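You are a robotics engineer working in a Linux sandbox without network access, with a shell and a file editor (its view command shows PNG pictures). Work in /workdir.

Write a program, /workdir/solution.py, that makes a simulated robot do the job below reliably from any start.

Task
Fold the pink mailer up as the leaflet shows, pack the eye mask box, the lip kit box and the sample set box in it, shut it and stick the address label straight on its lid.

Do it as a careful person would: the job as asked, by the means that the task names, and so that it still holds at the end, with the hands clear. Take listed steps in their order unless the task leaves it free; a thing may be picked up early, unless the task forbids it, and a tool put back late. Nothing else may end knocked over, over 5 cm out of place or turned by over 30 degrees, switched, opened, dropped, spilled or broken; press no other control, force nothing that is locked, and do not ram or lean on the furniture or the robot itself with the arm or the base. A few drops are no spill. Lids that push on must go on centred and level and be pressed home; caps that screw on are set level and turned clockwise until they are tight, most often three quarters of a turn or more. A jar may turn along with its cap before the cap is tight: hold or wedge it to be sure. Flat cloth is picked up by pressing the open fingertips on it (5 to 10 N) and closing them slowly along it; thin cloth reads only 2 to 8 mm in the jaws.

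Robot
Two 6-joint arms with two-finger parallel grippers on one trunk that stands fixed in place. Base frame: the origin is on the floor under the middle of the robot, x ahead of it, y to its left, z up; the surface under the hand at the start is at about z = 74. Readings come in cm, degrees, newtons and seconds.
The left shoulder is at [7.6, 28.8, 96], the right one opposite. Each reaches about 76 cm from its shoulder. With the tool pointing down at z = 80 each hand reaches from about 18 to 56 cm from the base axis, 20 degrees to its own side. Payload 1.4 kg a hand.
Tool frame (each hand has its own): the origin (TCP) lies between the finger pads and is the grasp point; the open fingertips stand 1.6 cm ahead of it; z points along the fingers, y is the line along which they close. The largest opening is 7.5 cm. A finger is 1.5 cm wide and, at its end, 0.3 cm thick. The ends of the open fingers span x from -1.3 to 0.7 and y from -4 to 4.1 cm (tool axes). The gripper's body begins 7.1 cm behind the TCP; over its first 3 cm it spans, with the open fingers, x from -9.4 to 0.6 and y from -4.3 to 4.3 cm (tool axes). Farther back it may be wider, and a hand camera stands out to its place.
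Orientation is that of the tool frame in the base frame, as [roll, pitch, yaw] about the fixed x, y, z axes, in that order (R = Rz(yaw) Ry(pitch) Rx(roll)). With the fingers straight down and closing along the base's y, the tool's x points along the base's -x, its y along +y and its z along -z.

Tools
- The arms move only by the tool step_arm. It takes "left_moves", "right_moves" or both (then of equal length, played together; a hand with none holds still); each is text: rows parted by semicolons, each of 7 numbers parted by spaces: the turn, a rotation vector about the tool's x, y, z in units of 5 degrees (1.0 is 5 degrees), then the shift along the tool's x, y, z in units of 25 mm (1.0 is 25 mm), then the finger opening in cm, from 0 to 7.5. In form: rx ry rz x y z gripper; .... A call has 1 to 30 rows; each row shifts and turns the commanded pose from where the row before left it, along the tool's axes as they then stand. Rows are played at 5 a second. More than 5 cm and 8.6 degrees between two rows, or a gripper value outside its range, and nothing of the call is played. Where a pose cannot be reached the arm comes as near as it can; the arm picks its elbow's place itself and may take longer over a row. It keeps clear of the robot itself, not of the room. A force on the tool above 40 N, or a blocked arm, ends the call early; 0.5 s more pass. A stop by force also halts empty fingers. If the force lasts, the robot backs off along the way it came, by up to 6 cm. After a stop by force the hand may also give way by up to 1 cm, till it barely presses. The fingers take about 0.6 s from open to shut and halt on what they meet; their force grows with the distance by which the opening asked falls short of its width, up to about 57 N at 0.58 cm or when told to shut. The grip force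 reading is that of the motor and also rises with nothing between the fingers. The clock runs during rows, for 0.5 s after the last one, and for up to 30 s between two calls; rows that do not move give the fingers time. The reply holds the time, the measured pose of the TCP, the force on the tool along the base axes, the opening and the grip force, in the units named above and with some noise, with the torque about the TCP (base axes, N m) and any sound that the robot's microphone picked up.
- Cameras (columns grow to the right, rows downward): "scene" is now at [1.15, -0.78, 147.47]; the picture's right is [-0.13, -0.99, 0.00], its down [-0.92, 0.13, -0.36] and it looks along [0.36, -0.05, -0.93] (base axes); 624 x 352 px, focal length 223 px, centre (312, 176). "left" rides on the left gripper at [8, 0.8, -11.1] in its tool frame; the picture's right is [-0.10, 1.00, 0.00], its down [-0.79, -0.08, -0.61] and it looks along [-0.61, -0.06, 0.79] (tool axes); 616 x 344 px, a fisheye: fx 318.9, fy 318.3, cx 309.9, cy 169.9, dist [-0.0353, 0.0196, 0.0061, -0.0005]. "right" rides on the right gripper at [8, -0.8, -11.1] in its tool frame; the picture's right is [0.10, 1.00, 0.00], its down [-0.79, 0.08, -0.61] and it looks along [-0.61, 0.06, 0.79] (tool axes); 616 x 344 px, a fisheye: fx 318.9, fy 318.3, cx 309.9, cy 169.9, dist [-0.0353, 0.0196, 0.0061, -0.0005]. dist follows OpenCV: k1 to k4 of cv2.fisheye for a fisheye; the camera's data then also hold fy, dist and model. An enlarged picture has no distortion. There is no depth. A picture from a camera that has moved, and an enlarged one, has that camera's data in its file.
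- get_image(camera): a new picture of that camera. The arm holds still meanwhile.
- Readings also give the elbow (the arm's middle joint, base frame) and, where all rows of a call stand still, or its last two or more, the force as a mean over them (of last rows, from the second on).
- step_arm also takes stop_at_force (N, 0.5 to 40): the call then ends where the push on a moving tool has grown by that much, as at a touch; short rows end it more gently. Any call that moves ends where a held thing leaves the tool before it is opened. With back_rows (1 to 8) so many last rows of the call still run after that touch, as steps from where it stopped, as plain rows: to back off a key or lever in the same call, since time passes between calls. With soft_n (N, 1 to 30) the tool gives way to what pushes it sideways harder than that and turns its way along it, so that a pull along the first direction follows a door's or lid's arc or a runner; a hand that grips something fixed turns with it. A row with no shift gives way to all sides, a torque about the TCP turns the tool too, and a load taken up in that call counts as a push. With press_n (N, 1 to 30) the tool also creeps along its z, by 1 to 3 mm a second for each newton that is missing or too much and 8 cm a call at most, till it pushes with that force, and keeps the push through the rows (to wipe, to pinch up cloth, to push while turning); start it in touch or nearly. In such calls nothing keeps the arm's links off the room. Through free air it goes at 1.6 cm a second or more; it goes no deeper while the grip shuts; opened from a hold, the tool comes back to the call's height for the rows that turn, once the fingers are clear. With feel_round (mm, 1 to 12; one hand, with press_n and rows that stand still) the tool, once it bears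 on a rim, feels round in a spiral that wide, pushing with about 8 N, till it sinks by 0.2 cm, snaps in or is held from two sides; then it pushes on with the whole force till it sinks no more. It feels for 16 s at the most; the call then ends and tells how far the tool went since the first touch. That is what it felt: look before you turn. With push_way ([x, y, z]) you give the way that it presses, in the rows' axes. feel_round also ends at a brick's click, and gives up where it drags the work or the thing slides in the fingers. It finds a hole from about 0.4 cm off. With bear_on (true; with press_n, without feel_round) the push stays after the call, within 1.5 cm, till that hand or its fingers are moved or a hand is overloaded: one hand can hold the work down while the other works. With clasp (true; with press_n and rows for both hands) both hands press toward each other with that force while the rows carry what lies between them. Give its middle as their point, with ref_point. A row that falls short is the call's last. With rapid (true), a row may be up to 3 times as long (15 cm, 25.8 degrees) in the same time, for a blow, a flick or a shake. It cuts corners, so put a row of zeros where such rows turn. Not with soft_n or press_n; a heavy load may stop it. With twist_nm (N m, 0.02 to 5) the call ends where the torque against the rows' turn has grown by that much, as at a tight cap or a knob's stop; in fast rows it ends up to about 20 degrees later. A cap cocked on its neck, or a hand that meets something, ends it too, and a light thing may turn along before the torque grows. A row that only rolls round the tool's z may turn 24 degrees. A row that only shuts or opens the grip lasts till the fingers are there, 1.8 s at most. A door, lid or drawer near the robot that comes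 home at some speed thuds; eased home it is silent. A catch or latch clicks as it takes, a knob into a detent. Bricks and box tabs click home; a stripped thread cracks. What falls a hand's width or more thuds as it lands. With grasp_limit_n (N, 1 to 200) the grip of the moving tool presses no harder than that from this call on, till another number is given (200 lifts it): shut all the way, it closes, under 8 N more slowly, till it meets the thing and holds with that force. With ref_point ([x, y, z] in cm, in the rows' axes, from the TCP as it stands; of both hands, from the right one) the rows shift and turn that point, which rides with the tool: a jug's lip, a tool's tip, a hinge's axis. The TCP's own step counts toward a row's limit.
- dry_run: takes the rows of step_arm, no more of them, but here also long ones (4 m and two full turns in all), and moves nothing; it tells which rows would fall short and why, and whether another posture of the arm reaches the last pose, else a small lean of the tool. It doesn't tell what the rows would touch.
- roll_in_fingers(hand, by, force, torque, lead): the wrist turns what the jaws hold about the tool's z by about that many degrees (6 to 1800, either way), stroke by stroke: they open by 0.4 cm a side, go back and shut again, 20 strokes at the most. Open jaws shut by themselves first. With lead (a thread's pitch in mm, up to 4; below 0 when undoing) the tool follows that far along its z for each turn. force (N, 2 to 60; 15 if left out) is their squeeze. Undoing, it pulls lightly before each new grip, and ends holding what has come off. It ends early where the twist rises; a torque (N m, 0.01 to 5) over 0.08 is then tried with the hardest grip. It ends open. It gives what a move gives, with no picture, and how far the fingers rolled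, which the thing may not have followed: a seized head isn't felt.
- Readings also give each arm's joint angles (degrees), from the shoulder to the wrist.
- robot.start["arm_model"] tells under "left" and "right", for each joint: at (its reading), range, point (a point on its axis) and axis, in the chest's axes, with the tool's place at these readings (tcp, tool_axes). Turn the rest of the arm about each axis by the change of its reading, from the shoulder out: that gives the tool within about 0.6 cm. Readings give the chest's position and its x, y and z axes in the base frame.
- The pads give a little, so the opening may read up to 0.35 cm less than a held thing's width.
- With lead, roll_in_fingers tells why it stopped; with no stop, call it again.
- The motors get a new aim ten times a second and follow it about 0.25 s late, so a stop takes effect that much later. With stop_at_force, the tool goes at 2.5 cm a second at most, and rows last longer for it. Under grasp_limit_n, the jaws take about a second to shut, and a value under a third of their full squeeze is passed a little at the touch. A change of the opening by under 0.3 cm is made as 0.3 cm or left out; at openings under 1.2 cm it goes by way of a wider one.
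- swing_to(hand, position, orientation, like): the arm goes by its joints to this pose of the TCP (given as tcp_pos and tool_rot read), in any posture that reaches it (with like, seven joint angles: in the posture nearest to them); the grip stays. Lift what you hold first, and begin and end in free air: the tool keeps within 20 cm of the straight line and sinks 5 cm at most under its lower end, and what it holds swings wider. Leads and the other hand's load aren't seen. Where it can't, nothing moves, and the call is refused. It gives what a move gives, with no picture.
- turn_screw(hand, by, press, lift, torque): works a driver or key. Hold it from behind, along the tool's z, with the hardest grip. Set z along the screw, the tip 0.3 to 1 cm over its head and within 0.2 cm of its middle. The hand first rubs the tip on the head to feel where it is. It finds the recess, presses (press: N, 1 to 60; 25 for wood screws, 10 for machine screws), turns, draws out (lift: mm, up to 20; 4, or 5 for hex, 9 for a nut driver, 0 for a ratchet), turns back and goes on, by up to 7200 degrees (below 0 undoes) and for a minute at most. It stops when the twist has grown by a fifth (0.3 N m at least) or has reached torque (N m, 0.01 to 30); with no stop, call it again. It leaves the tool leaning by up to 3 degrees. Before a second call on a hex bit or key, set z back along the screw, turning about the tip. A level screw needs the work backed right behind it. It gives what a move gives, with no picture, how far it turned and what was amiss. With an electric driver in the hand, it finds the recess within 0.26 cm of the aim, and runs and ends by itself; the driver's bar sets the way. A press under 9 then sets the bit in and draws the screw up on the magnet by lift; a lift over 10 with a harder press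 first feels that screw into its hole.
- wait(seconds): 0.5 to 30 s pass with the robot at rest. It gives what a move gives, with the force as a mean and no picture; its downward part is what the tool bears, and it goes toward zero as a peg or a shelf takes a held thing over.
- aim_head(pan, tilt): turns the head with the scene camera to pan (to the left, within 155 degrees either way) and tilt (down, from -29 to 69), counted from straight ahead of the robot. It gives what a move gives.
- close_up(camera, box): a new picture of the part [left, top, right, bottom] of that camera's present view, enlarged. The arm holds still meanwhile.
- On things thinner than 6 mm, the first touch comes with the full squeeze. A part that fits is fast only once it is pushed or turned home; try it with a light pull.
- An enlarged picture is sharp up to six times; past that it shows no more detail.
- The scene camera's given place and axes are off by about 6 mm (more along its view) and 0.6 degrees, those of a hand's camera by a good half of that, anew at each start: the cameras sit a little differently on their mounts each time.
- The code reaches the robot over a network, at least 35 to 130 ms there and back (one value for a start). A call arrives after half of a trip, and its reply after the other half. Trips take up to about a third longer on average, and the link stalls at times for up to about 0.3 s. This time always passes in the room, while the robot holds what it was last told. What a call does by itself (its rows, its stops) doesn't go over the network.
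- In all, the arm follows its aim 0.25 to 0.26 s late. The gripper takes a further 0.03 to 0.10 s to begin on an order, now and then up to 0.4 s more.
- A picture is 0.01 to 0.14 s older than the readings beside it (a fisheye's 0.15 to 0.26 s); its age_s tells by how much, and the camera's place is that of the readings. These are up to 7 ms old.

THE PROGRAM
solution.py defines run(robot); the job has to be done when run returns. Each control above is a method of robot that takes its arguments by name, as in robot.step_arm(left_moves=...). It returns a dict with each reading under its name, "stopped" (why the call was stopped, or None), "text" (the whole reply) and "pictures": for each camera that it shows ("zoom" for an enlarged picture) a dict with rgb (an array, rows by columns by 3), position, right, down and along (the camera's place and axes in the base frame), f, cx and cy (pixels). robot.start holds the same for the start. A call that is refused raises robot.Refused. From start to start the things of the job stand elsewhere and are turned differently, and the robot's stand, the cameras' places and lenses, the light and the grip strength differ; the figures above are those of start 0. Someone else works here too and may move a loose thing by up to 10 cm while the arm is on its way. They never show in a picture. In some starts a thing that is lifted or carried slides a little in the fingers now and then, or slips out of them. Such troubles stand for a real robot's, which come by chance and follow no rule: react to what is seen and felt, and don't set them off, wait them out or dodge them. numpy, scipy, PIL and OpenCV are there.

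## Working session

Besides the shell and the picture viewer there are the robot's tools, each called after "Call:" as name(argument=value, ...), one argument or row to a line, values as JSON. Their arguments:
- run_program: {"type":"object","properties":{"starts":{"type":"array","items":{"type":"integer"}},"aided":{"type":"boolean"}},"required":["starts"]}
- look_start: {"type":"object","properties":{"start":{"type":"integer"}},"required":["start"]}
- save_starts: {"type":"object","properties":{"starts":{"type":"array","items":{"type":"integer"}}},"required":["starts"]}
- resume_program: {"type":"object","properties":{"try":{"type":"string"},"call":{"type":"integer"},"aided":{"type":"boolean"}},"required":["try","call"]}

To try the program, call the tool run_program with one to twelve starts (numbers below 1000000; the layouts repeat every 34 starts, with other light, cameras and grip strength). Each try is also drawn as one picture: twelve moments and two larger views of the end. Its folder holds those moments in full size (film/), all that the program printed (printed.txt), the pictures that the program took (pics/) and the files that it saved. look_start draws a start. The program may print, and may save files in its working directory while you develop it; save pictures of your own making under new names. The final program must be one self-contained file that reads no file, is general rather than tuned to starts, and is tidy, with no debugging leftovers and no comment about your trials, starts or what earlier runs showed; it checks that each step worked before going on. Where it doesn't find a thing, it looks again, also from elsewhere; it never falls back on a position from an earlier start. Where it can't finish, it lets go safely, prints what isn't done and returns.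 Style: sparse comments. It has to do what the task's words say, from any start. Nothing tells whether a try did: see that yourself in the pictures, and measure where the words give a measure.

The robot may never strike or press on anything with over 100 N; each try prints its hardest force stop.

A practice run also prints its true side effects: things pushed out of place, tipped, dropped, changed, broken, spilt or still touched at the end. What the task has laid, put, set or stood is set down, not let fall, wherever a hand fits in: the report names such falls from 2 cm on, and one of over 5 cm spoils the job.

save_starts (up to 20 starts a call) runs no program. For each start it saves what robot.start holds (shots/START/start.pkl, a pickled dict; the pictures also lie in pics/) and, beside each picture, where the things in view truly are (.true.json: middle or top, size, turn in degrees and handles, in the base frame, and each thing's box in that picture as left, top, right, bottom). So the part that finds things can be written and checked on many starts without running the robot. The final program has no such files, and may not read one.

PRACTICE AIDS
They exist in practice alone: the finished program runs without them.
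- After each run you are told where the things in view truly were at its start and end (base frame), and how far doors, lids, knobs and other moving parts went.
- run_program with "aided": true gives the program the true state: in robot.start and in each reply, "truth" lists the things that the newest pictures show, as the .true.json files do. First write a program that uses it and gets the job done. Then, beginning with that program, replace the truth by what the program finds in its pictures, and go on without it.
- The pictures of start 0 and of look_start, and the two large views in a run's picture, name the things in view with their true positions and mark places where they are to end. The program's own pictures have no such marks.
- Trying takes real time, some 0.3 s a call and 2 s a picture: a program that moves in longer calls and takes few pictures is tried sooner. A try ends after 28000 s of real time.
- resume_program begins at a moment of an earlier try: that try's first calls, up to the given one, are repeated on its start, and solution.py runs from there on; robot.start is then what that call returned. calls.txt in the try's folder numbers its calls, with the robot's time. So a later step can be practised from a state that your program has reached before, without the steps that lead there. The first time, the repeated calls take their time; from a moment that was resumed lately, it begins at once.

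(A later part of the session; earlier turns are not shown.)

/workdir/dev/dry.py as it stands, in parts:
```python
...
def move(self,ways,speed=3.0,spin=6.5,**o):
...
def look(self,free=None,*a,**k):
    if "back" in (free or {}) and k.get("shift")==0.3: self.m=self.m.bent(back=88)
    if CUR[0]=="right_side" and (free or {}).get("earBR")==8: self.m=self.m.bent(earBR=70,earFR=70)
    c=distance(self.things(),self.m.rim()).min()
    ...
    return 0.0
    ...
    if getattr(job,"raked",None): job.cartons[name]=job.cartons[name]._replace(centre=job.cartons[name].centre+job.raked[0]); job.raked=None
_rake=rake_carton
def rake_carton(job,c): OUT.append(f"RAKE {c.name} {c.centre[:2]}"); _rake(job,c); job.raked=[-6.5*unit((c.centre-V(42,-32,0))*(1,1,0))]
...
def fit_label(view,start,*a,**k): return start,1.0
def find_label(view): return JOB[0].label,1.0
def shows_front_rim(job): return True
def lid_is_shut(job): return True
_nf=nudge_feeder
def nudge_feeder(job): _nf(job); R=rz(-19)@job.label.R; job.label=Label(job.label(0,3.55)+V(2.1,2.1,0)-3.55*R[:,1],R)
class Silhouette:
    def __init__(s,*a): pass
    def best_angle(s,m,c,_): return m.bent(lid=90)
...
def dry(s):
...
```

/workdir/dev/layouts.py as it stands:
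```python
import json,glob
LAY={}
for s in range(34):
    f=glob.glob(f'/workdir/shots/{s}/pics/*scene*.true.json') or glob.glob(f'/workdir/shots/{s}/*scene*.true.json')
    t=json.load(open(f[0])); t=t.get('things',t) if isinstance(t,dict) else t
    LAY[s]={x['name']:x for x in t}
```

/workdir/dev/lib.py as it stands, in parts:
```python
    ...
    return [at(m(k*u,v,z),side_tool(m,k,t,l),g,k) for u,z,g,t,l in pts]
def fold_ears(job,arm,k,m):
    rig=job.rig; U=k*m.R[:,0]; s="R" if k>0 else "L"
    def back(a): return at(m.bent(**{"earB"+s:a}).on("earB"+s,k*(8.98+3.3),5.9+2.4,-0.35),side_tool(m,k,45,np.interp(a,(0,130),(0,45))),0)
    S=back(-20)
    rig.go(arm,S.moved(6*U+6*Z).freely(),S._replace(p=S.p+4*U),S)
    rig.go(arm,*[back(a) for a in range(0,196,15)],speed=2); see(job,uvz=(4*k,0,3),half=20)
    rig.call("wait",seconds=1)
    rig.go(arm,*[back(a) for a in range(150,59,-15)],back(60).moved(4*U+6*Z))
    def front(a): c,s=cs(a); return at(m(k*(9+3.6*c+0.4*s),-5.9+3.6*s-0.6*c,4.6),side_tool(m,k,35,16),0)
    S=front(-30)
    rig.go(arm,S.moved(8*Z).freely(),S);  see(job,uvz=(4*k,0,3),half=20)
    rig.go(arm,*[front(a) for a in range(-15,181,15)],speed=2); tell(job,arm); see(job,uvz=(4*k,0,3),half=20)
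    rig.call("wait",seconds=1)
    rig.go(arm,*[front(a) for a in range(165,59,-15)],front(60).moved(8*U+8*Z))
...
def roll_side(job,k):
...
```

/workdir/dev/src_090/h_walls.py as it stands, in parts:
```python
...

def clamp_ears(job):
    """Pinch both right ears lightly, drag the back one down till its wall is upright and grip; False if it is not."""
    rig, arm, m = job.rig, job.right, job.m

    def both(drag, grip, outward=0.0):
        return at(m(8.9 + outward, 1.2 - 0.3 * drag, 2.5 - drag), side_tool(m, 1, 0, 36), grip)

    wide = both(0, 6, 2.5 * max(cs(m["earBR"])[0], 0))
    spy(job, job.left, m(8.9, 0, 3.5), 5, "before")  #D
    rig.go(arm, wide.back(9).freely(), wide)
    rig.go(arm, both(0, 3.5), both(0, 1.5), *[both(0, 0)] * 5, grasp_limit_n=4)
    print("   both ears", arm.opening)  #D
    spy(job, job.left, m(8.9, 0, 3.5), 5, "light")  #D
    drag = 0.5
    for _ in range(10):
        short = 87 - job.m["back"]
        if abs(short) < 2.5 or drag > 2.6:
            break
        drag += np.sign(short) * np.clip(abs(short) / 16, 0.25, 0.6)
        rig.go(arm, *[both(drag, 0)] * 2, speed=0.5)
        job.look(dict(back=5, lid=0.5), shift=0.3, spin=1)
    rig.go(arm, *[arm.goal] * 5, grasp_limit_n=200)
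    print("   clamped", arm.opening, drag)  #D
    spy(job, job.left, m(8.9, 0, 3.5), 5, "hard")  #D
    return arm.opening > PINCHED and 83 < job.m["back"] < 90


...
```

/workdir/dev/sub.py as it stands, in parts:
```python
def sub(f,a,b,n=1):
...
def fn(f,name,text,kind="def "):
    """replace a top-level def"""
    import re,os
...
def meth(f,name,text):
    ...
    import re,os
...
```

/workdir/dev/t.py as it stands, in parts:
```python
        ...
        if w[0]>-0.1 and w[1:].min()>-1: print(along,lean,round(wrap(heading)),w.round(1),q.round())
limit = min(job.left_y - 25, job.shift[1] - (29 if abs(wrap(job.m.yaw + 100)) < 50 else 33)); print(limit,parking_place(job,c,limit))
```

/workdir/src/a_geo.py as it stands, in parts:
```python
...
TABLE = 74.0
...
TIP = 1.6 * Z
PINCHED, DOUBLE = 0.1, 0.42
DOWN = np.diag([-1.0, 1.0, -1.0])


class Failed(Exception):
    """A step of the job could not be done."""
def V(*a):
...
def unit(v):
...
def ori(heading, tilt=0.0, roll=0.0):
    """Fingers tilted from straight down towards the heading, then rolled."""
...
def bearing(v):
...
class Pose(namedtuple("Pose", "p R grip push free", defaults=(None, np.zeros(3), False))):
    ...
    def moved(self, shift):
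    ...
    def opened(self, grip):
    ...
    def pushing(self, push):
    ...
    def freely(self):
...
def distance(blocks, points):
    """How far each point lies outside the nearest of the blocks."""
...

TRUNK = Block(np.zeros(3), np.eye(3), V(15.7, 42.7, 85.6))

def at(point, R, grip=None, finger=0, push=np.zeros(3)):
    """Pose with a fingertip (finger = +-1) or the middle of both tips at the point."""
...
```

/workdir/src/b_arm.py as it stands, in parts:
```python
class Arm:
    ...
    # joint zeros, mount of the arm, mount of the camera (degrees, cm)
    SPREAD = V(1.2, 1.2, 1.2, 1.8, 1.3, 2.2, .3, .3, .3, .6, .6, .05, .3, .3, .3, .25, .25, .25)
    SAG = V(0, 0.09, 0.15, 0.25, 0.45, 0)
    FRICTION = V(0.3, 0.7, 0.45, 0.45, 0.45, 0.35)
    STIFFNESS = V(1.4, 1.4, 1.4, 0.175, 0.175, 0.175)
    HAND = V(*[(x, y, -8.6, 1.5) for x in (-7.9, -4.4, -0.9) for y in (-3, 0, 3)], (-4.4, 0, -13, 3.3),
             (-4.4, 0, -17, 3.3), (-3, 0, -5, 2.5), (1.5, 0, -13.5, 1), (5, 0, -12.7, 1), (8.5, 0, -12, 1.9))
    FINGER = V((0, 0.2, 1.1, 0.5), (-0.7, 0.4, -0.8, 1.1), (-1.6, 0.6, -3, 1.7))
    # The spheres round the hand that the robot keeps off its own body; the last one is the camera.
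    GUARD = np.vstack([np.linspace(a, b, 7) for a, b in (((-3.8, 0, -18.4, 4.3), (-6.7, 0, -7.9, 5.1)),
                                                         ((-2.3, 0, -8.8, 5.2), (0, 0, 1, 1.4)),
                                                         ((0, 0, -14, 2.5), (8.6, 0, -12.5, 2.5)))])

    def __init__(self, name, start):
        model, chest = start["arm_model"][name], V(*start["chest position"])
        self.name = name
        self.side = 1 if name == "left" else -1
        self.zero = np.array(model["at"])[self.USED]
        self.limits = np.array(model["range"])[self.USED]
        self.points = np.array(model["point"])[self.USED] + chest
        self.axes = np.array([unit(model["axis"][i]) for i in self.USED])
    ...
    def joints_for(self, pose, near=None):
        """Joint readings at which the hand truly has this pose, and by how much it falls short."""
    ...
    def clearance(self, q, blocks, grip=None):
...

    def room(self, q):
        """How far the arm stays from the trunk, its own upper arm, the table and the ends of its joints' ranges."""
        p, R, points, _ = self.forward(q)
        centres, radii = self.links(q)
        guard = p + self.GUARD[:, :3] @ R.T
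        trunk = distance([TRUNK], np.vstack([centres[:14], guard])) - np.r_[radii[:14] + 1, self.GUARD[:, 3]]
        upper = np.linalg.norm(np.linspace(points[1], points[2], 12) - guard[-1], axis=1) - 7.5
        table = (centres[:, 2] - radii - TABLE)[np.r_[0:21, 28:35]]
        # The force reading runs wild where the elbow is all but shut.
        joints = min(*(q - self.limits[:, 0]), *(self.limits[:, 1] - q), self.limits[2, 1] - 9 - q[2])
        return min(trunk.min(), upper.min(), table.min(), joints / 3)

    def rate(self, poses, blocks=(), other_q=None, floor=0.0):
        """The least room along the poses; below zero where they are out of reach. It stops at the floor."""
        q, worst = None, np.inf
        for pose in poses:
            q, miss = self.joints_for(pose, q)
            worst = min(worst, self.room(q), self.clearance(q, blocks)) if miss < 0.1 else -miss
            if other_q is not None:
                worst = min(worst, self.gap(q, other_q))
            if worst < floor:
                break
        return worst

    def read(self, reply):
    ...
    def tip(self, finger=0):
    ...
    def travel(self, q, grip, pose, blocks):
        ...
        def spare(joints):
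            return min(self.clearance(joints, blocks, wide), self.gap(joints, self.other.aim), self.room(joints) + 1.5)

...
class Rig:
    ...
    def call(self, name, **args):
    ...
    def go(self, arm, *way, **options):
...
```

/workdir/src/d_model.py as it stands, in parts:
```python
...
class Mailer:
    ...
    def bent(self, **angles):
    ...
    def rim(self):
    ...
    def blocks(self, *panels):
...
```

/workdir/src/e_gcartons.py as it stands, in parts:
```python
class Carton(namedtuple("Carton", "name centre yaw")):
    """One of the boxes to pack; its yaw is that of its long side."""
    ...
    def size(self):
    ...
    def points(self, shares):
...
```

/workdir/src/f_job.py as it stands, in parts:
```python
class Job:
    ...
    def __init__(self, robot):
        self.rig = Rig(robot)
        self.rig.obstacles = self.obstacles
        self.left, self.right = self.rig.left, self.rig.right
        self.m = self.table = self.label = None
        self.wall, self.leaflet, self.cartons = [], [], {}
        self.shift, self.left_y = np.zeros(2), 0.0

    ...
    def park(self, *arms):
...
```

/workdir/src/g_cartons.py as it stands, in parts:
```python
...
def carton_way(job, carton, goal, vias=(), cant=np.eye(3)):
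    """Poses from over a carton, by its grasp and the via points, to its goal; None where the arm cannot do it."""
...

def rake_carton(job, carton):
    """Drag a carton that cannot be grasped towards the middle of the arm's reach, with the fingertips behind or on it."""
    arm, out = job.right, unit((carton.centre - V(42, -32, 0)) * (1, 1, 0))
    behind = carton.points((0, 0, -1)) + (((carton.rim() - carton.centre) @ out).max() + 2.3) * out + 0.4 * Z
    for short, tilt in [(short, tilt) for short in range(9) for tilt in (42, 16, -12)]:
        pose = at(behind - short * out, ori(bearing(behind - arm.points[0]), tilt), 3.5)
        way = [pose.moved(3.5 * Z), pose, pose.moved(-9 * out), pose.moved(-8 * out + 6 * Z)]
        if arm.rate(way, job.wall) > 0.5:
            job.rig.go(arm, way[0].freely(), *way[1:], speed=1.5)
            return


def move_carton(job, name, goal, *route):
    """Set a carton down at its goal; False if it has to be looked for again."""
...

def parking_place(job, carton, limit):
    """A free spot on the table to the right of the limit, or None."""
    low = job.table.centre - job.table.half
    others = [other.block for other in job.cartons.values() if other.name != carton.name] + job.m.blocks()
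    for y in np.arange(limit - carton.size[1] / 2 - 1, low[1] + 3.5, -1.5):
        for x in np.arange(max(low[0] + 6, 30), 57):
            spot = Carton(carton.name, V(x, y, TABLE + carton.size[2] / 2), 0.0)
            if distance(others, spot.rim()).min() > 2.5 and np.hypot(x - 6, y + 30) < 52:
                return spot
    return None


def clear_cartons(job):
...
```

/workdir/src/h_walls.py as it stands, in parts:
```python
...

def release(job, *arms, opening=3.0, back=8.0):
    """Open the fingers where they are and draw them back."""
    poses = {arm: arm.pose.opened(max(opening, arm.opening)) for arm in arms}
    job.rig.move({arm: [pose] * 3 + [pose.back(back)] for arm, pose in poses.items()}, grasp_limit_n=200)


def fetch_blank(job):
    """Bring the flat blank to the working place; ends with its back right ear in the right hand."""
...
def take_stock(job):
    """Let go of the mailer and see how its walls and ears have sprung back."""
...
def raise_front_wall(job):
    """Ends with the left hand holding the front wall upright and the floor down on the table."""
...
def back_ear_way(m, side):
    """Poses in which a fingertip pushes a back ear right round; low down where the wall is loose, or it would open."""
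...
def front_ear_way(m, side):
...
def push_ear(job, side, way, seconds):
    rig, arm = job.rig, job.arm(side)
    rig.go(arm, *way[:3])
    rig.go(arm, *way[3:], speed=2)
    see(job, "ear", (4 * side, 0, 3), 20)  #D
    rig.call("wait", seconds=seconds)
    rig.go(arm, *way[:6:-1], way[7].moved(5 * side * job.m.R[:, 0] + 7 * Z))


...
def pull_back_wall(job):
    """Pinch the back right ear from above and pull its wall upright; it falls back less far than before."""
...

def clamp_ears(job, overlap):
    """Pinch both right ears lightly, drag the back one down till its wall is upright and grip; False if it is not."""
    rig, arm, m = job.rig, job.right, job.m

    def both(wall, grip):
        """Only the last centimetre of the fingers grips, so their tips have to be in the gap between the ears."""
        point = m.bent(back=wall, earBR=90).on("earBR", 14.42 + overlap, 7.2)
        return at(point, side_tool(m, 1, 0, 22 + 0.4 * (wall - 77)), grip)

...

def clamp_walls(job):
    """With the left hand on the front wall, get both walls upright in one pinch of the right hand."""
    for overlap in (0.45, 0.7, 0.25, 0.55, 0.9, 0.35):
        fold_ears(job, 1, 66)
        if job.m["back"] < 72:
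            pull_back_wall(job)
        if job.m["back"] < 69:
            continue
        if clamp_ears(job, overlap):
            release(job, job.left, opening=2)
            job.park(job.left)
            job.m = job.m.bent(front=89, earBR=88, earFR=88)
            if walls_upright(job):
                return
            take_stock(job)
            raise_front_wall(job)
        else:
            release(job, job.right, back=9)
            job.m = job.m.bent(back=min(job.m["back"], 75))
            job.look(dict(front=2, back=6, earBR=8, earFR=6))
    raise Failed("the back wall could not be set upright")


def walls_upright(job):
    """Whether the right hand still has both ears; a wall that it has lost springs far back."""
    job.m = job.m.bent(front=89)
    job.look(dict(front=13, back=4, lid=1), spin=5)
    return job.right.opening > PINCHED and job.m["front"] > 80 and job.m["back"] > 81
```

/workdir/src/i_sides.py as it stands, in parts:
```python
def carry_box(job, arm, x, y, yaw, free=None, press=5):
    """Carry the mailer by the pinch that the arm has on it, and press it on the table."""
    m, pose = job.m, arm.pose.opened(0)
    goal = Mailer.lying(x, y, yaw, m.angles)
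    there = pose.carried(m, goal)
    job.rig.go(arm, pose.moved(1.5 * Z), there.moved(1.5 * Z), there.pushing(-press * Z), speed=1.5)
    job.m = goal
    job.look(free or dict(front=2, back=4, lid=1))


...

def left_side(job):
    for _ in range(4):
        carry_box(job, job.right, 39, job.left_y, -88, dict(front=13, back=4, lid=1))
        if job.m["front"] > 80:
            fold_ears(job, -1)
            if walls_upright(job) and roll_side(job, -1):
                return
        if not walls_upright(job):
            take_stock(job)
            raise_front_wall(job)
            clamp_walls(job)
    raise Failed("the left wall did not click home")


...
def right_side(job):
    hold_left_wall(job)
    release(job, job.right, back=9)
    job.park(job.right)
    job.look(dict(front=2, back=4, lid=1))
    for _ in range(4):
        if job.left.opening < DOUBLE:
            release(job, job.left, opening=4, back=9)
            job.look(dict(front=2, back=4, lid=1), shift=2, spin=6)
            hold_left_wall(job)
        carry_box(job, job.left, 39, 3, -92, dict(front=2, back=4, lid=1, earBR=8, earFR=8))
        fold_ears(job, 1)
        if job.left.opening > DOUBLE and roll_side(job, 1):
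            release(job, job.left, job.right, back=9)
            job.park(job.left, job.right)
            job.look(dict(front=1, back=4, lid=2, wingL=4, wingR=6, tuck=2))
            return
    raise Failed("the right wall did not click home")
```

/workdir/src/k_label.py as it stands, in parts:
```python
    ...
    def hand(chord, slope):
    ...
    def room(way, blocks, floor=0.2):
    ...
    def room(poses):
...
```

```bash
cd /workdir && cat > /tmp/ed.py <<'E'
exec(open('/workdir/dev/sub.py').read())
sub('a_g',"V(15.7, 42.7, 85.6)","V(15.5, 42.5, 85.3)")
sub('b_a','''    # The spheres round the hand that the robot keeps off its own body; the last one is the camera.
    GUARD = np.vstack([np.linspace(a, b, 7) for a, b in (((-3.8, 0, -18.4, 4.3), (-6.7, 0, -7.9, 5.1)),
                                                         ((-2.3, 0, -8.8, 5.2), (0, 0, 1, 1.4)),
                                                         ((0, 0, -14, 2.5), (8.6, 0, -12.5, 2.5)))])
''','''    # The spheres round the hand that the robot keeps off its own body, y in openings; the last one is the camera.
    GUARD = np.vstack([np.linspace(a, b, 6) for a, b in (
        ((-3.8, 0, -18.4, 4.3), (-6.7, 0, -8.6, 5.4)), ((-6.7, 0, -8.6, 5.4), (-2.3, 0, -8.2, 5.2)),
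        ((-2, -0.5, -6, 4.2), (0, -0.5, 0.9, 1.5)), ((-2, 0.5, -6, 4.2), (0, 0.5, 0.9, 1.5)),
        ((0, 0, -14, 2.5), (8.6, 0, -12.5, 2.5)))])
''')
sub('b_a',"def room(self, q):","def room(self, q, grip):")
sub('b_a',"guard = p + self.GUARD[:, :3] @ R.T","guard = p + (self.GUARD[:, :3] * (1, grip, 1)) @ R.T")
sub('b_a',"self.room(q), self.clearance(q, blocks))","self.room(q, pose.grip or 0), self.clearance(q, blocks))")
sub('b_a',"self.room(joints) + 1.5","self.room(joints, wide) + 1.5")
fn('g_c','rake_carton','''
def rake_carton(job, carton):
    """Drag a carton that cannot be grasped towards the middle of the arm's reach, with the fingertips behind or on it."""
    arm, out = job.right, unit((carton.centre - V(42, -32, 0)) * (1, 1, 0))
    behind = carton.points((0, 0, -1)) + (((carton.rim() - carton.centre) @ out).max() + 2.3) * out + 0.4 * Z
    for point, press in ((behind, 0), (behind - 1.3 * out, 0), (carton.points((0, 0, 1)), 7)):
        for tilt in (42, 16, -12, -25):
            pose = at(point, ori(bearing(point - arm.points[0]), tilt), 3.5)
            way = [pose.moved(3.5 * Z), *[pose.moved(-t * out).pushing(-press * Z) for t in (0, 9)], pose.moved(-8 * out + 6 * Z)]
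            if arm.rate(way, job.wall) > 1.0 and arm.joints_for(pose)[0][2] < STIFF_ELBOW:
                job.rig.go(arm, way[0].freely(), *way[1:], speed=1.5)
                return
''')
sub('a_g',"PINCHED, DOUBLE = 0.1, 0.42\n","PINCHED, DOUBLE = 0.1, 0.42\nSTIFF_ELBOW = 154\n")
sub('h_w',"> 154:","> STIFF_ELBOW:")
fn('g_c','parking_place','''
def parking_place(job, carton, limit):
    """A free spot on the table to the right of the limit, if possible one that the arm can take it to, or None."""
    low, spots = job.table.centre - job.table.half, []
    others = [other.block for other in job.cartons.values() if other.name != carton.name] + job.m.blocks()
    for y in np.arange(limit - carton.size[1] / 2 - 1, low[1] + 3.5, -1.5):
        for x in np.arange(max(low[0] + 6, 32), 57):
            spot = Carton(carton.name, V(x, y, TABLE + carton.size[2] / 2), 0.0)
            if distance(others, spot.rim()).min() > 2.5 and np.hypot(x - 6, y + 30) < 52:
                spots += [spot] * all(np.linalg.norm(spot.centre - other.centre) > 6 for other in spots)
    return next((spot for spot in spots[:4] if carton_way(job, carton, spot)), spots and spots[0])
''')
fn('h_w','release','''
def release(job, *arms, opening=3.0, back=8.0):
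    """Open the fingers of the hands that are down where they are, and draw them back."""
    poses = {arm: arm.pose.opened(max(opening, arm.opening)) for arm in arms if arm.tip()[2] < TABLE + 18}
    if poses:
        job.rig.move({arm: [pose] * 3 + [pose.back(back)] for arm, pose in poses.items()}, grasp_limit_n=200)
''')
fn('h_w','fold_ears','''
def fold_ears(job, side, enough, holds=(1, 1)):
    """Push the back and the front ear of a side round; the longer (s) they are held, the less they spring back."""
    back, front = "earB" + "LR"[side > 0], "earF" + "LR"[side > 0]
    for seconds in (holds, np.maximum(holds, 12), (20, 20)):
        if min(job.m[back], job.m[front]) >= enough:
            return
        if job.m[back] < enough:
            loose = job.m["back"] < 82
            push_ear(job, side, back_ear_way(job.m, side), seconds[0] + 9 * loose)
            job.m = job.m.bent(back=61 if loose else job.m["back"], **{back: 82})
        if job.m[front] < enough:
            push_ear(job, side, front_ear_way(job.m, side), seconds[1])
            job.m = job.m.bent(**{front: 88})
        job.park(job.arm(side))
        job.look({"front": 2, "back": 5, "lid": 1, "wingR": 5, back: 12, front: 12}, half=28)
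    if min(job.m[back], job.m[front]) < enough - 10:
        raise Failed("an ear does not stay folded")
''')
sub('h_w','rig.call("wait", seconds=seconds)','rig.call("wait", seconds=float(seconds))')
sub('h_w',"def clamp_ears(job, overlap):","def clamp_ears(job):")
sub('h_w',"14.42 + overlap","14.42 + job.overlap")
fn('h_w','clamp_walls','''
def clamp_walls(job):
    """With the left hand on the front wall, get both walls upright in one pinch of the right hand."""
    for _ in range(7):
        fold_ears(job, 1, 66)
        if job.m["back"] < 72:
            pull_back_wall(job)
        if job.m["back"] < 69:
            continue
        if clamp_ears(job):
            release(job, job.left, opening=2)
            job.park(job.left)
            job.m = job.m.bent(earBR=88, earFR=88)
            if walls_upright(job):
                return
            regain_walls(job)
        else:
            release(job, job.right, back=9)
            job.overlap += -0.25 if job.overlap > 0.1 else 0.7
            job.m = job.m.bent(back=min(job.m["back"], 75))
            job.look(dict(front=2, back=6, earBR=8, earFR=6))
    raise Failed("the back wall could not be set upright")
''')
fn('h_w','walls_upright','''
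def walls_upright(job):
    """Whether the right hand still has both ears; a wall that it has lost springs far back."""
    job.m = job.m.bent(front=89)
    job.look(dict(front=13, back=4, lid=1), spin=5)
    return job.right.opening > PINCHED and job.m["front"] > 80 and job.m["back"] > 81


def regain_walls(job):
    """Begin again at the front wall; the next pinch of the ears goes farther onto the one that was lost."""
    job.overlap = np.clip(job.overlap + 0.2 * (job.m["front"] <= 80) - 0.25 * (job.m["back"] <= 81), -0.05, 0.9)
    take_stock(job)
    raise_front_wall(job)
''')
sub('f_j',"self.shift, self.left_y = np.zeros(2), 0.0","self.shift, self.left_y, self.overlap = np.zeros(2), 0.0, 0.45")
fn('i_s','left_side','''
def left_side(job):
    for _ in range(6):
        if carry_box(job, job.right, 39, job.left_y, -88, dict(front=13, back=4, lid=1)) and min(job.m["front"], job.m["back"]) > 81:
            fold_ears(job, -1, 85, (6, 20))
            if walls_upright(job) and roll_side(job, -1):
                return
        if not walls_upright(job):
            regain_walls(job)
            clamp_walls(job)
    raise Failed("the left wall did not click home")
''')
sub('i_s','''    """Carry the mailer by the pinch that the arm has on it, and press it on the table."""''','''    """Carry the mailer by the pinch that the arm has on it and press it on the table; False if it has strayed."""''')
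sub('i_s','''    job.look(free or dict(front=2, back=4, lid=1))''','''    return job.look(free) < 2.8''')
sub('i_s',"free=None, press=5):","free):")
sub('i_s',"there.pushing(-press * Z)","there.pushing(-5 * Z)")
sub('i_s',"        fold_ears(job, 1)\n","        fold_ears(job, 1, 80)\n")
E
python /tmp/ed.py; grep -n "carry_box\|\.room(" src/*.py dev/dry.py | cut -c1-160; for d in runs/09[05]_start*; do echo $d $(sed -n '/STEP left_side/,$p' $d/log.txt | grep LOOK | head -1 | cut -c1-60) "|" $(sed -n '/STEP right_side/,$p' $d/log.txt | grep LOOK | sed -n 2p | cut -c1-60); done
```

```text
src/b_arm.py:137:            worst = min(worst, self.room(q, pose.grip or 0), self.clearance(q, blocks)) if miss < 0.1 else -miss
src/b_arm.py:212:            return min(self.clearance(joints, blocks, wide), self.gap(joints, self.other.aim), self.room(joints, wide) + 1.5)
src/i_sides.py:1:def carry_box(job, arm, x, y, yaw, free):
src/i_sides.py:70:        if carry_box(job, job.right, 39, job.left_y, -88, dict(front=13, back=4, lid=1)) and min(job.m["front"], job.m["back"]) > 81:
src/i_sides.py:105:        carry_box(job, job.left, 39, 3, -92, dict(front=2, back=4, lid=1, earBR=8, earFR=8))
src/j_lid.py:80:        carry_box(job, job.right, *place.t[:2], place.yaw, dict(lid=3), 0)
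dev/dry.py:23:        P=pl[a]; rm=[a.room(p[0]) for p in P]
runs/090_start10 LOOK 162 (38.8,-4.0,-88) moved [-0.2 -0. ] 0 share 0.77/1 | LOOK 209 (38.6,3.4,-92) moved [-0.4 0.4] 0 share 0.80/15
runs/090_start11 LOOK 153 (38.7,-5.9,-88) moved [-0.3 0.1] -0 share 0.83/ | LOOK 189 (38.3,3.4,-92) moved [-0.7 0.4] 0 share 0.78/15
runs/090_start12 LOOK 108 (38.6,-3.8,-89) moved [-0.4 0.2] -1 share 0.85/ |
runs/090_start13 LOOK 134 (38.7,-10.1,-88) moved [-0.3 -0.1] -0 share 0.80 | LOOK 176 (38.2,3.3,-92) moved [-0.8 0.3] -0 share 0.81/1
runs/090_start14 LOOK 140 (38.6,-3.9,-88) moved [-0.4 0.1] 0 share 0.79/1 | LOOK 178 (38.5,3.5,-92) moved [-0.5 0.5] 0 share 0.77/14
runs/090_start15 LOOK 125 (42.1,-3.8,-102) moved [3.1 2.2] -14 share 0.54/ |
runs/090_start16 |
runs/090_start17 LOOK 136 (38.6,-3.9,-88) moved [-0.4 0.1] 0 share 0.78/1 | LOOK 172 (38.4,3.1,-92) moved [-0.6 0.1] 0 share 0.83/16
runs/090_start18 LOOK 109 (38.5,-9.9,-88) moved [-0.5 0.1] 0 share 0.86/1 | LOOK 145 (38.3,3.5,-92) moved [-0.7 0.5] 0 share 0.70/13
runs/090_start19 LOOK 115 (38.9,-4.0,-88) moved [-0.1 0. ] -0 share 0.76/ | LOOK 157 (38.7,3.4,-92) moved [-0.3 0.4] 0 share 0.79/15
runs/090_start3 LOOK 249 (38.9,-12.2,-88) moved [-0.1 -0.2] -0 share 0.87 | LOOK 291 (38.7,3.2,-92) moved [-0.3 0.2] 0 share 0.77/15
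runs/090_start5 LOOK 110 (38.7,-16.0,-88) moved [-0.3 -0. ] -0 share 0.78 |
runs/095_start0 LOOK 117 (38.5,-4.1,-89) moved [-0.5 -0.1] -1 share 0.83/ | LOOK 154 (38.5,3.2,-92) moved [-0.5 0.2] 0 share 0.80/15
runs/095_start20 LOOK 112 (38.8,-6.1,-88) moved [-0.2 -0.1] -0 share 0.87/ | LOOK 149 (38.7,3.3,-92) moved [-0.3 0.3] -0 share 0.67/1
runs/095_start23 LOOK 114 (38.6,-9.9,-89) moved [-0.4 0.1] -1 share 0.83/ | LOOK 167 (38.3,3.3,-92) moved [-0.7 0.3] 0 share 0.79/15
runs/095_start28 LOOK 179 (39.0,-9.7,-88) moved [-0. 0.3] -0 share 0.77/ |
runs/095_start29 LOOK 121 (38.7,-3.8,-88) moved [-0.3 0.2] -0 share 0.85/ |
runs/095_start31 LOOK 147 (35.9,-10.8,-72) moved [-3.1 1.2] 16 share 0.78 |
runs/095_start32 LOOK 123 (38.8,-7.6,-89) moved [-0.2 0.4] -1 share 0.80/ | LOOK 160 (39.2,3.3,-92) moved [0.2 0.3] 0 share 0.73/141
runs/095_start33 LOOK 121 (38.8,-3.7,-89) moved [-0.2 0.3] -1 share 0.78/ | LOOK 158 (38.8,3.3,-92) moved [-0.2 0.3] 0 share 0.80/15
runs/095_start37 LOOK 150 (38.8,-11.9,-89) moved [-0.2 0.1] -1 share 0.84 |
runs/095_start39 LOOK 127 (38.6,-16.1,-88) moved [-0.4 -0.1] -0 share 0.77 | LOOK 169 (38.5,3.3,-91) moved [-0.5 0.3] 1 share 0.77/14
runs/095_start45 LOOK 138 (38.7,-6.0,-88) moved [-0.3 -0. ] -0 share 0.84/ | LOOK 175 (38.3,3.4,-92) moved [-0.7 0.4] 0 share 0.76/14
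runs/095_start46 LOOK 116 (38.5,-3.9,-88) moved [-0.5 0.1] -0 share 0.84/ | LOOK 153 (38.4,3.1,-92) moved [-0.6 0.1] 0 share 0.74/14
```

```bash
cd /workdir && cat > /tmp/ed.py <<'E'
exec(open('/workdir/dev/sub.py').read())
sub('i_s',"yaw, free):","yaw, free, press=5):")
sub('i_s',"there.pushing(-5 * Z)","there.pushing(-press * Z)")
s=open('/workdir/dev/dry.py').read()
s=s.replace("a.room(p[0])","a.room(p[0],p[1])")
a=s.index("_nf=nudge_feeder"); b=s.index("class Silhouette")
s=s[:a]+"""_nf=slide_feeder
def slide_feeder(job,shift): _nf(job,shift); job.label=job.label._replace(centre=job.label.centre+shift)
def label_is_on(job): return True
"""+s[b:]
s=s.replace("def find_label(view): return JOB[0].label,1.0","def find_label(view): return JOB[0].label,float(not any(f.name=='lay_label' for f in traceback.extract_stack()))")
open('/workdir/dev/dry.py','w').write(s)
E
python /tmp/ed.py; cat src/j_lid.py; cat dev/e.py
```

```text
WING_PINCH = {1: (5.0, 2.6, 12), -1: (6.8, 3.6, 30)}


def lid_pose(m, side, height, depth, lean, grip, off=0.0):
    """Fingers in the lid's plane, coming from that side and leaning towards its crease."""
    R, (c, s) = m.frame("lid"), cs(lean)
    point = m.on("lid", side * (8.18 - depth), 12.19 + height, CARD / 2 + off)
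    return at(point, tool(R @ V(-side * c, -s, 0), side * R[:, 2]), grip)


def wing_pinch(m, side, grip=0):
    return lid_pose(m, side, *WING_PINCH[side], grip, 0.35)


def wing_way(m, side):
    """Poses in which one finger pushes a wing right round, while the other passes behind the lid."""
    pinch, name = wing_pinch(m, side, 1.8), "wing" + "LR"[side > 0]

    def tip(angle, grip=7.5, radius=3.8):
        bent = m.bent(**{name: angle})
        push = np.interp(angle, (-20, 20, 120, 155), (0, 2, 2, 0)) * bent.frame(name)[:, 2]
        return at(bent.on(name, side * (8.18 + radius), 12.69 + WING_PINCH[side][0], -0.3), pinch.R, grip, side, push)

    return [tip(-40).back(5).freely(), *map(tip, range(-40, 141, 20)), tip(155, 7.5, 4.0), tip(160, 2.4, 3.8), pinch]


def tuck_pose(m, lid, tuck, grip=None):
    """The left hand astride the tuck flap's crease, one fingertip on the lid and one on the flap."""
    m, (c, s) = m.bent(lid=lid, tuck=tuck), cs(20)
    a, b = m.on("lid", -3, 19.64, 0), m.on("tuck", -3, 27.64, 0)
    R = tool(c * np.cross(m.R[:, 0], unit(b - a)) + s * m.R[:, 0], a - b)
    return at(a, R, grip or np.linalg.norm(b - a), 1)


def hold_lid(job):
    rig, arm = job.rig, job.right
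    for _ in range(3):
        wide = lid_pose(job.m, 1, 7, 2.6, 30, 5, -0.3)
        rig.go(arm, wide.back(11).freely(), wide.back(7))
        if job.look(dict(back=1, lid=3, wingL=4, wingR=6, tuck=2)) > 2.5:
            continue
        rig.go(arm, lid_pose(job.m, 1, 7, 2.6, 30, 5, -0.3), lid_pose(job.m, 1, 7, 2.6, 30, 2.5))
        if rig.grip(arm, 0) > PINCHED:
            return
        release(job, arm, opening=5, back=11)
    raise Failed("the lid was missed")


def fold_wing(job, side):
    """Fold a wing of the lid and pinch it flat, while the other hand holds the lid."""
    rig, arm, name = job.rig, job.arm(side), "wing" + "LR"[side > 0]
    rig.go(arm.other, arm.other.goal.pushing(-6 * Z))
    for _ in range(3):
        way = wing_way(job.m, side)
        rig.go(arm, *way[:2])
        rig.go(arm, *way[2:], speed=1.5)
        rig.grip(arm, 0, 30)
        print("   wing", side, arm.opening)  #D
        peek(job, arm, "pinched")  #D
        if arm.opening > DOUBLE:
            job.m = job.m.bent(**{name: 170})
            return
        release(job, arm, opening=4, back=8)
        job.m = job.m.bent(**{name: 40})
        job.look({"lid": 3, name: 20})
    raise Failed("a wing of the lid could not be folded")


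def fold_wings(job):
    """Crease both wings; ends with the right one pinched against the lid."""
    def room(m):
        least = min(job.arm(side).rate(wing_way(m, side)[:3], job.fixtures()) for side in (-1, 1))
        return min(least, 2.5) - apart(m, job.m) / 10

    hold_lid(job)
    places = [Mailer.lying(x, y, yaw, job.m.angles) for x in (36, 37.5, 39) for y in (0, 2, 4) for yaw in (-91, -87, -83)]
    place = max([job.m, *places], key=room)
    print("   plan wings", place.t[:2], round(place.yaw), round(room(place), 1))  #D
    if place is not job.m:
        carry_box(job, job.right, *place.t[:2], place.yaw, dict(lid=3), 0)
    fold_wing(job, -1)
    release(job, job.right, opening=4, back=10)
    fold_wing(job, 1)
    job.rig.call("wait", seconds=2)
    release(job, job.left, opening=4, back=9)
    job.m = job.m.bent(wingL=103)


def lower_lid(job):
    """Fold the tuck flap with the left hand and lower the lid by its wing till the flap is behind the front wall."""
    rig, left, right = job.rig, job.left, job.right
    job.look(dict(lid=5, tuck=2 + job.m["tuck"] / 8, wingL=8), half=24)
    lid = job.m["lid"] + 2
    m, (along, behind, _) = job.m.bent(lid=lid), job.m.R.T
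    astride, hold = tuck_pose(m, lid, 118), right.goal.pushing(-behind - 2 * Z)

    def tip(angle, force=2.4, grip=7.5):
        bent = m.bent(tuck=angle)
        return at(bent.on("tuck", -3, 23.64 + np.interp(angle, (50, 114), (4.8, 4.0)), -0.1),
                  turn(along * np.interp(angle, (0, 90), (-25, 0))) @ astride.R, grip, -1, force * bent.frame("tuck")[:, 2])

    def lowered(angle):
        hinge = m.on("lid", 0, 12.19)
        return hold.carried(Block(hinge, np.eye(3), None), Block(hinge, turn(along * (angle - lid)), None))

    rig.go(left, tip(-30, 0).back(5).freely(), tip(-30, 0))
    rig.go(left, tip(-10, 0), *map(tip, range(0, 46, 15)), speed=1)
    rig.move({left: [*map(tip, range(60, 106, 15)), tip(114, 2.4, astride.grip + 0.6)], right: [hold]}, speed=1)
    rig.go(left, astride.pushing(1.5 * behind), speed=1)
    peek(job, left, "astride")  #D
    rig.move({left: [tuck_pose(m, angle, 118).pushing(1.5 * behind) for angle in (56, 61, 66, 68)],
              right: [lowered(angle) for angle in (57, 63, 69, 73)]}, speed=0.5, spin=3, together=True)
    peek(job, left, "low")  #D
    job.m = m.bent(lid=69, tuck=100)
    rig.go(left, left.goal.back(3), left.goal.back(6), left.rest, speed=1.5)
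    peek(job, right, "in")  #D
    job.look(dict(lid=4), half=24)
    if shows_front_rim(job):
        return True
    rig.go(right, *[lowered(angle) for angle in (66, 59, lid)], speed=1, spin=4)
    job.m = job.m.bent(lid=lid - 2, tuck=64)
    return False


def shows_front_rim(job):
    """Whether the cut top edge of the front wall is in sight, so that the tuck flap does not lie over it."""
    m = job.m
    view = job.rig.scene_view(m(0, -3, 6), 20)
    rim = np.array([[m(u, v - 5.9, 6.37) for u in np.r_[-6:-1.9:0.25, 2:6.1:0.25]] for v in np.linspace(-0.6, 0.6, 9)])
    share = view.sample(Silhouette(view, m).dashes, view.px(rim)).mean(1).max()
    print("   rim", NCALL[0], round(share, 2), brief(truth(job.rig.reply)))  #D
    return share > 0.3


def lid_press(m, angle, force=0.0):
    """The left hand with one fingertip on the lid by its crease and the other nearer its front."""
    m, (c, s) = m.bent(lid=angle), cs(30)
    a, b, inward = m.on("lid", -4, 13.6, 0), m.on("lid", -2.3, 20.2, 0), m.frame("lid")[:, 2]
    R = tool(c * inward + s * np.cross(inward, unit(a - b)), a - b)
    return at(a, R, np.linalg.norm(a - b), 1, force * unit(inward - Z))


def lid_is_shut(job):
    """Whether the right hand's camera shows no card just above the walls."""
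    rig, m = job.rig, job.m
    pose = looking_at(m(0, -2, 7), side_tool(m, 1, 55, 0), 28)
    rig.go(job.right, pose.freely(), pose)
    view = rig.hand_view(job.right)
    m = fit_mailer([view], m, 0.5, 1.5).mailer
    above = m.t + np.mgrid[-7.5:0:0.5, -4.5:-2:0.5, 8:9.1:0.5].reshape(3, -1).T @ m.R.T
    above = above[m.first_hit(view.eye, above - 0.6 * Z)[0] < 0]
    share = (view.sample(view.red, view.px(above)[None]) > 0.25).mean() if len(above) else 0
    print("   lid", NCALL[0], len(above), round(share, 2), brief(truth(job.rig.reply)))  #D
    job.park(job.right)
    return share < 0.5


def tuck_in(job):
    """Lower the lid with its wings and tuck flap inside the walls, and press it shut."""
    rig, left, right, first = job.rig, job.left, job.right, job.m
    m = Mailer.lying(42, 7, -76, first.angles)
    rig.go(right, *[wing_pinch(first.towards(m, t), 1).moved(0.8 * Z) for t in (0, 0.5, 1)],
           *[wing_pinch(m.bent(lid=a), 1) for a in (0, 10, 20, 30, 40, 52)], speed=1.5, spin=5)
    job.m = m.bent(lid=49)
    if not any(lower_lid(job) for _ in range(3)):
        raise Failed("the tuck flap did not go in")
    m, hold = job.m, lid_press(job.m, 66)
    rig.go(left, hold.back(6).freely(), hold.back(1), lid_press(m, 66, 8), speed=1)
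    peek(job, left, "held")  #D
    loose = right.goal.moved(-0.6 * right.goal.R[:, 1]).opened(1.9)
    rig.go(right, *[loose] * 3, loose.back(5), speed=0.8)
    peek(job, left, "free")  #D
    job.park(right)
    for seconds in (3, 20):
        rig.go(left, *[lid_press(m, angle, 8) for angle in range(int(job.m["lid"]) + 3, 97, 3)], speed=0.7, spin=3)
        peek(job, left, "pressed")  #D
        rig.call("wait", seconds=seconds)
        rig.go(left, lid_press(m, 90).back(1.5), lid_press(m, 90).back(7), left.rest, speed=2)
        job.m = m.bent(lid=90, tuck=90, wingL=100, wingR=100)
        job.look(shift=2, spin=6, half=24)
        if lid_is_shut(job) and shows_front_rim(job):
            return
        m = job.m = job.m.bent(lid=68)
        rig.go(left, lid_press(m, 68).back(6).freely(), lid_press(m, 68), speed=1)
    raise Failed("the lid did not stay shut")


def exp(job):
    rig,arm=job.rig,job.left; rng=np.random.default_rng(1); data=[]
    rig.go(job.right,at(V(4,-58,98),ori(-95)).freely())
    rig.go(arm,at(V(34,42,95),ori(20),7.0).freely())
    p0,R0=arm.sent; q0=arm.aim
    t0=0
    while len(data)<300:
        kind=rng.choice(3,p=(.7,.2,.1)); grip=7.0
        R=ori(rng.uniform(-180,180),rng.uniform(0,80),rng.uniform(-180,180))
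        if kind==0: a=V(27,rng.uniform(10,50),rng.uniform(76,86)); d=-0.6*X
        elif kind==1: a=V(rng.uniform(6,18),56,rng.uniform(76,86)); d=-0.7*Y
        else: a=V(rng.uniform(10,18),rng.uniform(0,48),95); d=-0.7*Z
        way=[a+k*d-R@TIP for k in range(24)]
        q,miss=arm.inverse(way[0],R,None,2.0)
        if miss>0.05: continue
        def trunk(q):
            c,r=arm.links(q); return distance([TRUNK],c)-r
        if trunk(q).min()<1.5: continue
        qs=[q]
        for p in way[1:]:
            q2,miss=arm.inverse(p,R,qs[-1],2.0)
            if miss>0.05: break
            qs.append(q2)
        if trunk(qs[-1]).min()>-1: continue
        hit=next(trunk(q) for q in qs if trunk(q).min()<0)
        if hit.argmin()<14 and rng.random()<0.6: continue
        poses=[arm.forward(q0+k*(qs[0]-q0))[:2] for k in np.linspace(0,1,7)[1:]]+[(p,R) for p in way[:len(qs)]]
        rows=[]; pa,Ra=p0,R0
        for p,Rb in poses:
            rows.append(" ".join(f"{x:.4f}" for x in np.r_[rotvec(Ra.T@Rb)/5,Ra.T@(p-pa)/2.5,grip])); pa,Ra=p,Rb
        try: text=rig.robot.dry_run(left_moves="; ".join(rows))["text"]
        except rig.robot.Refused as e: text="REFUSED "+str(e)
        data.append((kind,grip,qs,text))
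    pickle.dump(data,open("body.pkl","wb")); print(data[0][3][:600])
```

```bash
cd /workdir; for r in 096 097 098 099 100 101 102; do echo == $r; grep -v "^SAVED\|^STEP" runs/${r}_start0/log.txt | cut -c1-170 | awk 'NR<=3 || /LABEL|plan|FAIL|DONE/' | head -8; done; ls runs/102_start0
```

```text
== 096
== 097
left hand would fall short: row 22, 23, 24, 25, 26, 27, 28, 29, 30 (row 22: the arm would meet the robot's body; short by 0.8 cm and 0.0 degrees; no clear posture reaches
== 098
   find address label 0.88
   nudge [np.float64(-0.1), np.float64(-9.5), np.float64(-0.4), np.float64(-4.3), np.float64(-0.8), np.float64(0.8), np.float64(-0.3), np.float64(1.0), np.float64(-0.8), 
   nudge 2.0 [ 0.56 -0.09  0.42] [ 1.7 -9.   9.7]
   plan 1.9 (40, 12, -1) [47.  0.] -100
   LABEL 293 [21.47 44.17 81.99] -103.7 share 0.44 [([20.8, 43.3, 83.1], -102.0, 12)]
   LABEL 295 [26.47 44.76 79.72] -103.7 share 0.41 [([20.8, 43.3, 83.1], -102.0, 12)]
   plan 1.8 (40, 24, -1) [46.59 -0.01] -98
   LABEL 300 [21.49 44.15 81.96] -103.2 share 0.45 [([20.8, 43.3, 83.1], -102.0, 10)]
== 099
   find address label 0.88
   nudge 2.0 [ 1.21 -0.05  0.26] [ 1.  -6.5  7.5]
   nudge 2.0 [ 1.34 -0.61  0.3 ] [ 1.5 -7.   5. ]
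   plan 0.3 (68, 24, -1) [47.  0.] -100
   LABEL 294 [24.31 43.42 82.08] -82.4 share 0.95 [([23.1, 43.0, 81.5], -82.0, 0)]
   LABEL 299 [24.41 43.41 82.  ] -83.1 share 0.92 [([23.1, 43.0, 81.5], -82.0, 0)]
   LABEL 320 [48.3  -2.12 84.17] -98.3 share 0.23 off [-0.    1.66  0.24] [ 0.    1.66  0.07 -1.26 -2.79] [([23.1, 43.0, 81.5], -82.0, 0)]
   LABEL 322 [47.94 -2.01 85.09] -99.2 share 0.3 off [-0.    0.73  0.64] [ 0.    0.76  0.18 -2.44 -7.58] [([23.1, 43.0, 81.5], -82.0, 0)]
== 100
   find address label 0.88
   turn 1.5 [-0.47  0.46 -0.75] [-0.86 -0.08  0.5 ]
   nudge [0. 0. 0.] [-0.19 -0.65 -0.03] [ 2.4 -5.2  2.9]
   plan 3.1 (40, 0, -1) [42. -2.] -115
   LABEL 310 [22.5  46.72 81.7 ] -100.1 share 0.41 [([20.9, 45.4, 83.0], -99.0, 32)]
   LABEL 312 [26.57 47.86 79.97] -99.9 share 0.41 [([20.9, 45.4, 83.0], -99.0, 32)]
   plan 3.7 (40, 12, -1) [42.27 -2.26] -110
   LABEL 319 [24.14 46.56 80.69] -100.8 share 0.53 [([20.9, 45.4, 82.8], -99.0, 8)]
== 101
   find address label 0.88
   slide [3. 8. 0.] 1.5
   nudge 2.0 [0.05 0.26 0.24] [-0.1 -4.5  0.1]
   plan 1.8 (68, -24, 1) [42.96  6.49] -82
   LABEL 290 [25.32 44.02 81.9 ] -65.7 share 0.94 [([24.0, 44.1, 81.5], -65.0, 0)]
   LABEL 292 [25.38 44.18 81.82] -65.4 share 0.47 [([24.0, 44.1, 81.5], -65.0, 0)]
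   LABEL 313 [44.12  4.98 85.8 ] -81.1 share 0.77 off [-0.23 -0.28  0.35] [-0.23 -0.28  0.4   0.01  0.79] [([43.8, 4.9, 86.0], -81.0, 44)]
   LABEL 316 [44.3   4.87 85.46] -81.5 share 0.8 off [0.02 0.06 0.21] [0.02 0.06 0.3  0.44 1.51] [([44.0, 4.8, 85.6], -81.0, 44)]
== 102
   find address label 0.88
   slide [1. 9. 0.] 1.5
   nudge 2.0 [-0.17  0.29  0.23] [ 1.1 -4.1 -0.5]
   plan 0.7 (68, -24, 1) [42.96  6.49] -82
   LABEL 290 [23.74 44.76 81.92] -65.2 share 0.94 [([22.4, 44.8, 81.5], -65.0, 0)]
   LABEL 295 [23.69 44.85 81.87] -64.8 share 0.91 [([22.4, 44.8, 81.5], -65.0, 0)]
   LABEL 319 [44.93  4.43 84.67] -81.7 share 0.12 off [0.51 1.12 0.06] [ 0.51  1.12 -0.01 -0.52 -1.18] [([22.4, 44.8, 81.5], -65.0, 0)]
   LABEL 326 [44.97  5.13 85.27] -81.7 share 0.52 off [-0.26  0.86  0.64] [-0.26  0.89  0.19 -0.34 -7.18] [([22.4, 44.8, 81.5], -65.0, 0)]
calls.txt
failed.pkl
film
film.png
fit290.jpg
fit295.jpg
fit314.jpg
fit319.jpg
fit326.jpg
fit332.jpg
fit344.jpg
fit345.jpg
fit349.jpg
fit354.jpg
fit368.jpg
log.txt
pics
printed.txt
solution.pygrep: runs/096_start0/log.txt: No such file or directory
```

```bash
cd /workdir && ls runs/102_start0/pics | head -40 | tr '\n' ' '; python - <<'E'
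import cv2,numpy as np
a=[cv2.resize(cv2.imread(f),(616,344)) for f in ('runs/102_start0/fit290.jpg','runs/100_start0/fit310.jpg')]
import glob
b=[cv2.resize(cv2.imread(f),(616,344)) for f in sorted(glob.glob('runs/102_start0/film/*'))[:2]]
cv2.imwrite('m1.png',np.vstack([np.hstack(a),np.hstack(b)]))
E
```

```text
301_zoom.json 301_zoom.png 302_zoom.json 302_zoom.png 329_zoom.json 329_zoom.png 332_left.json 332_left.png 337_left.json 337_left.png 348_left.json 348_left.png 356_left.json 356_left.png 357_zoom.json 357_zoom.png 359_zoom.json 359_zoom.png 362_right.json 362_right.png 369_right.json 369_right.png 375_right.json 375_right.png 381_zoom.json 381_zoom.png 388_zoom.json 388_zoom.png 389_zoom.json 389_zoom.png 390_zoom.json 390_zoom.png 394_left.json 394_left.png 399_left.json 399_left.png 408_left.json 408_left.png 412_left.json 412_left.png 
```

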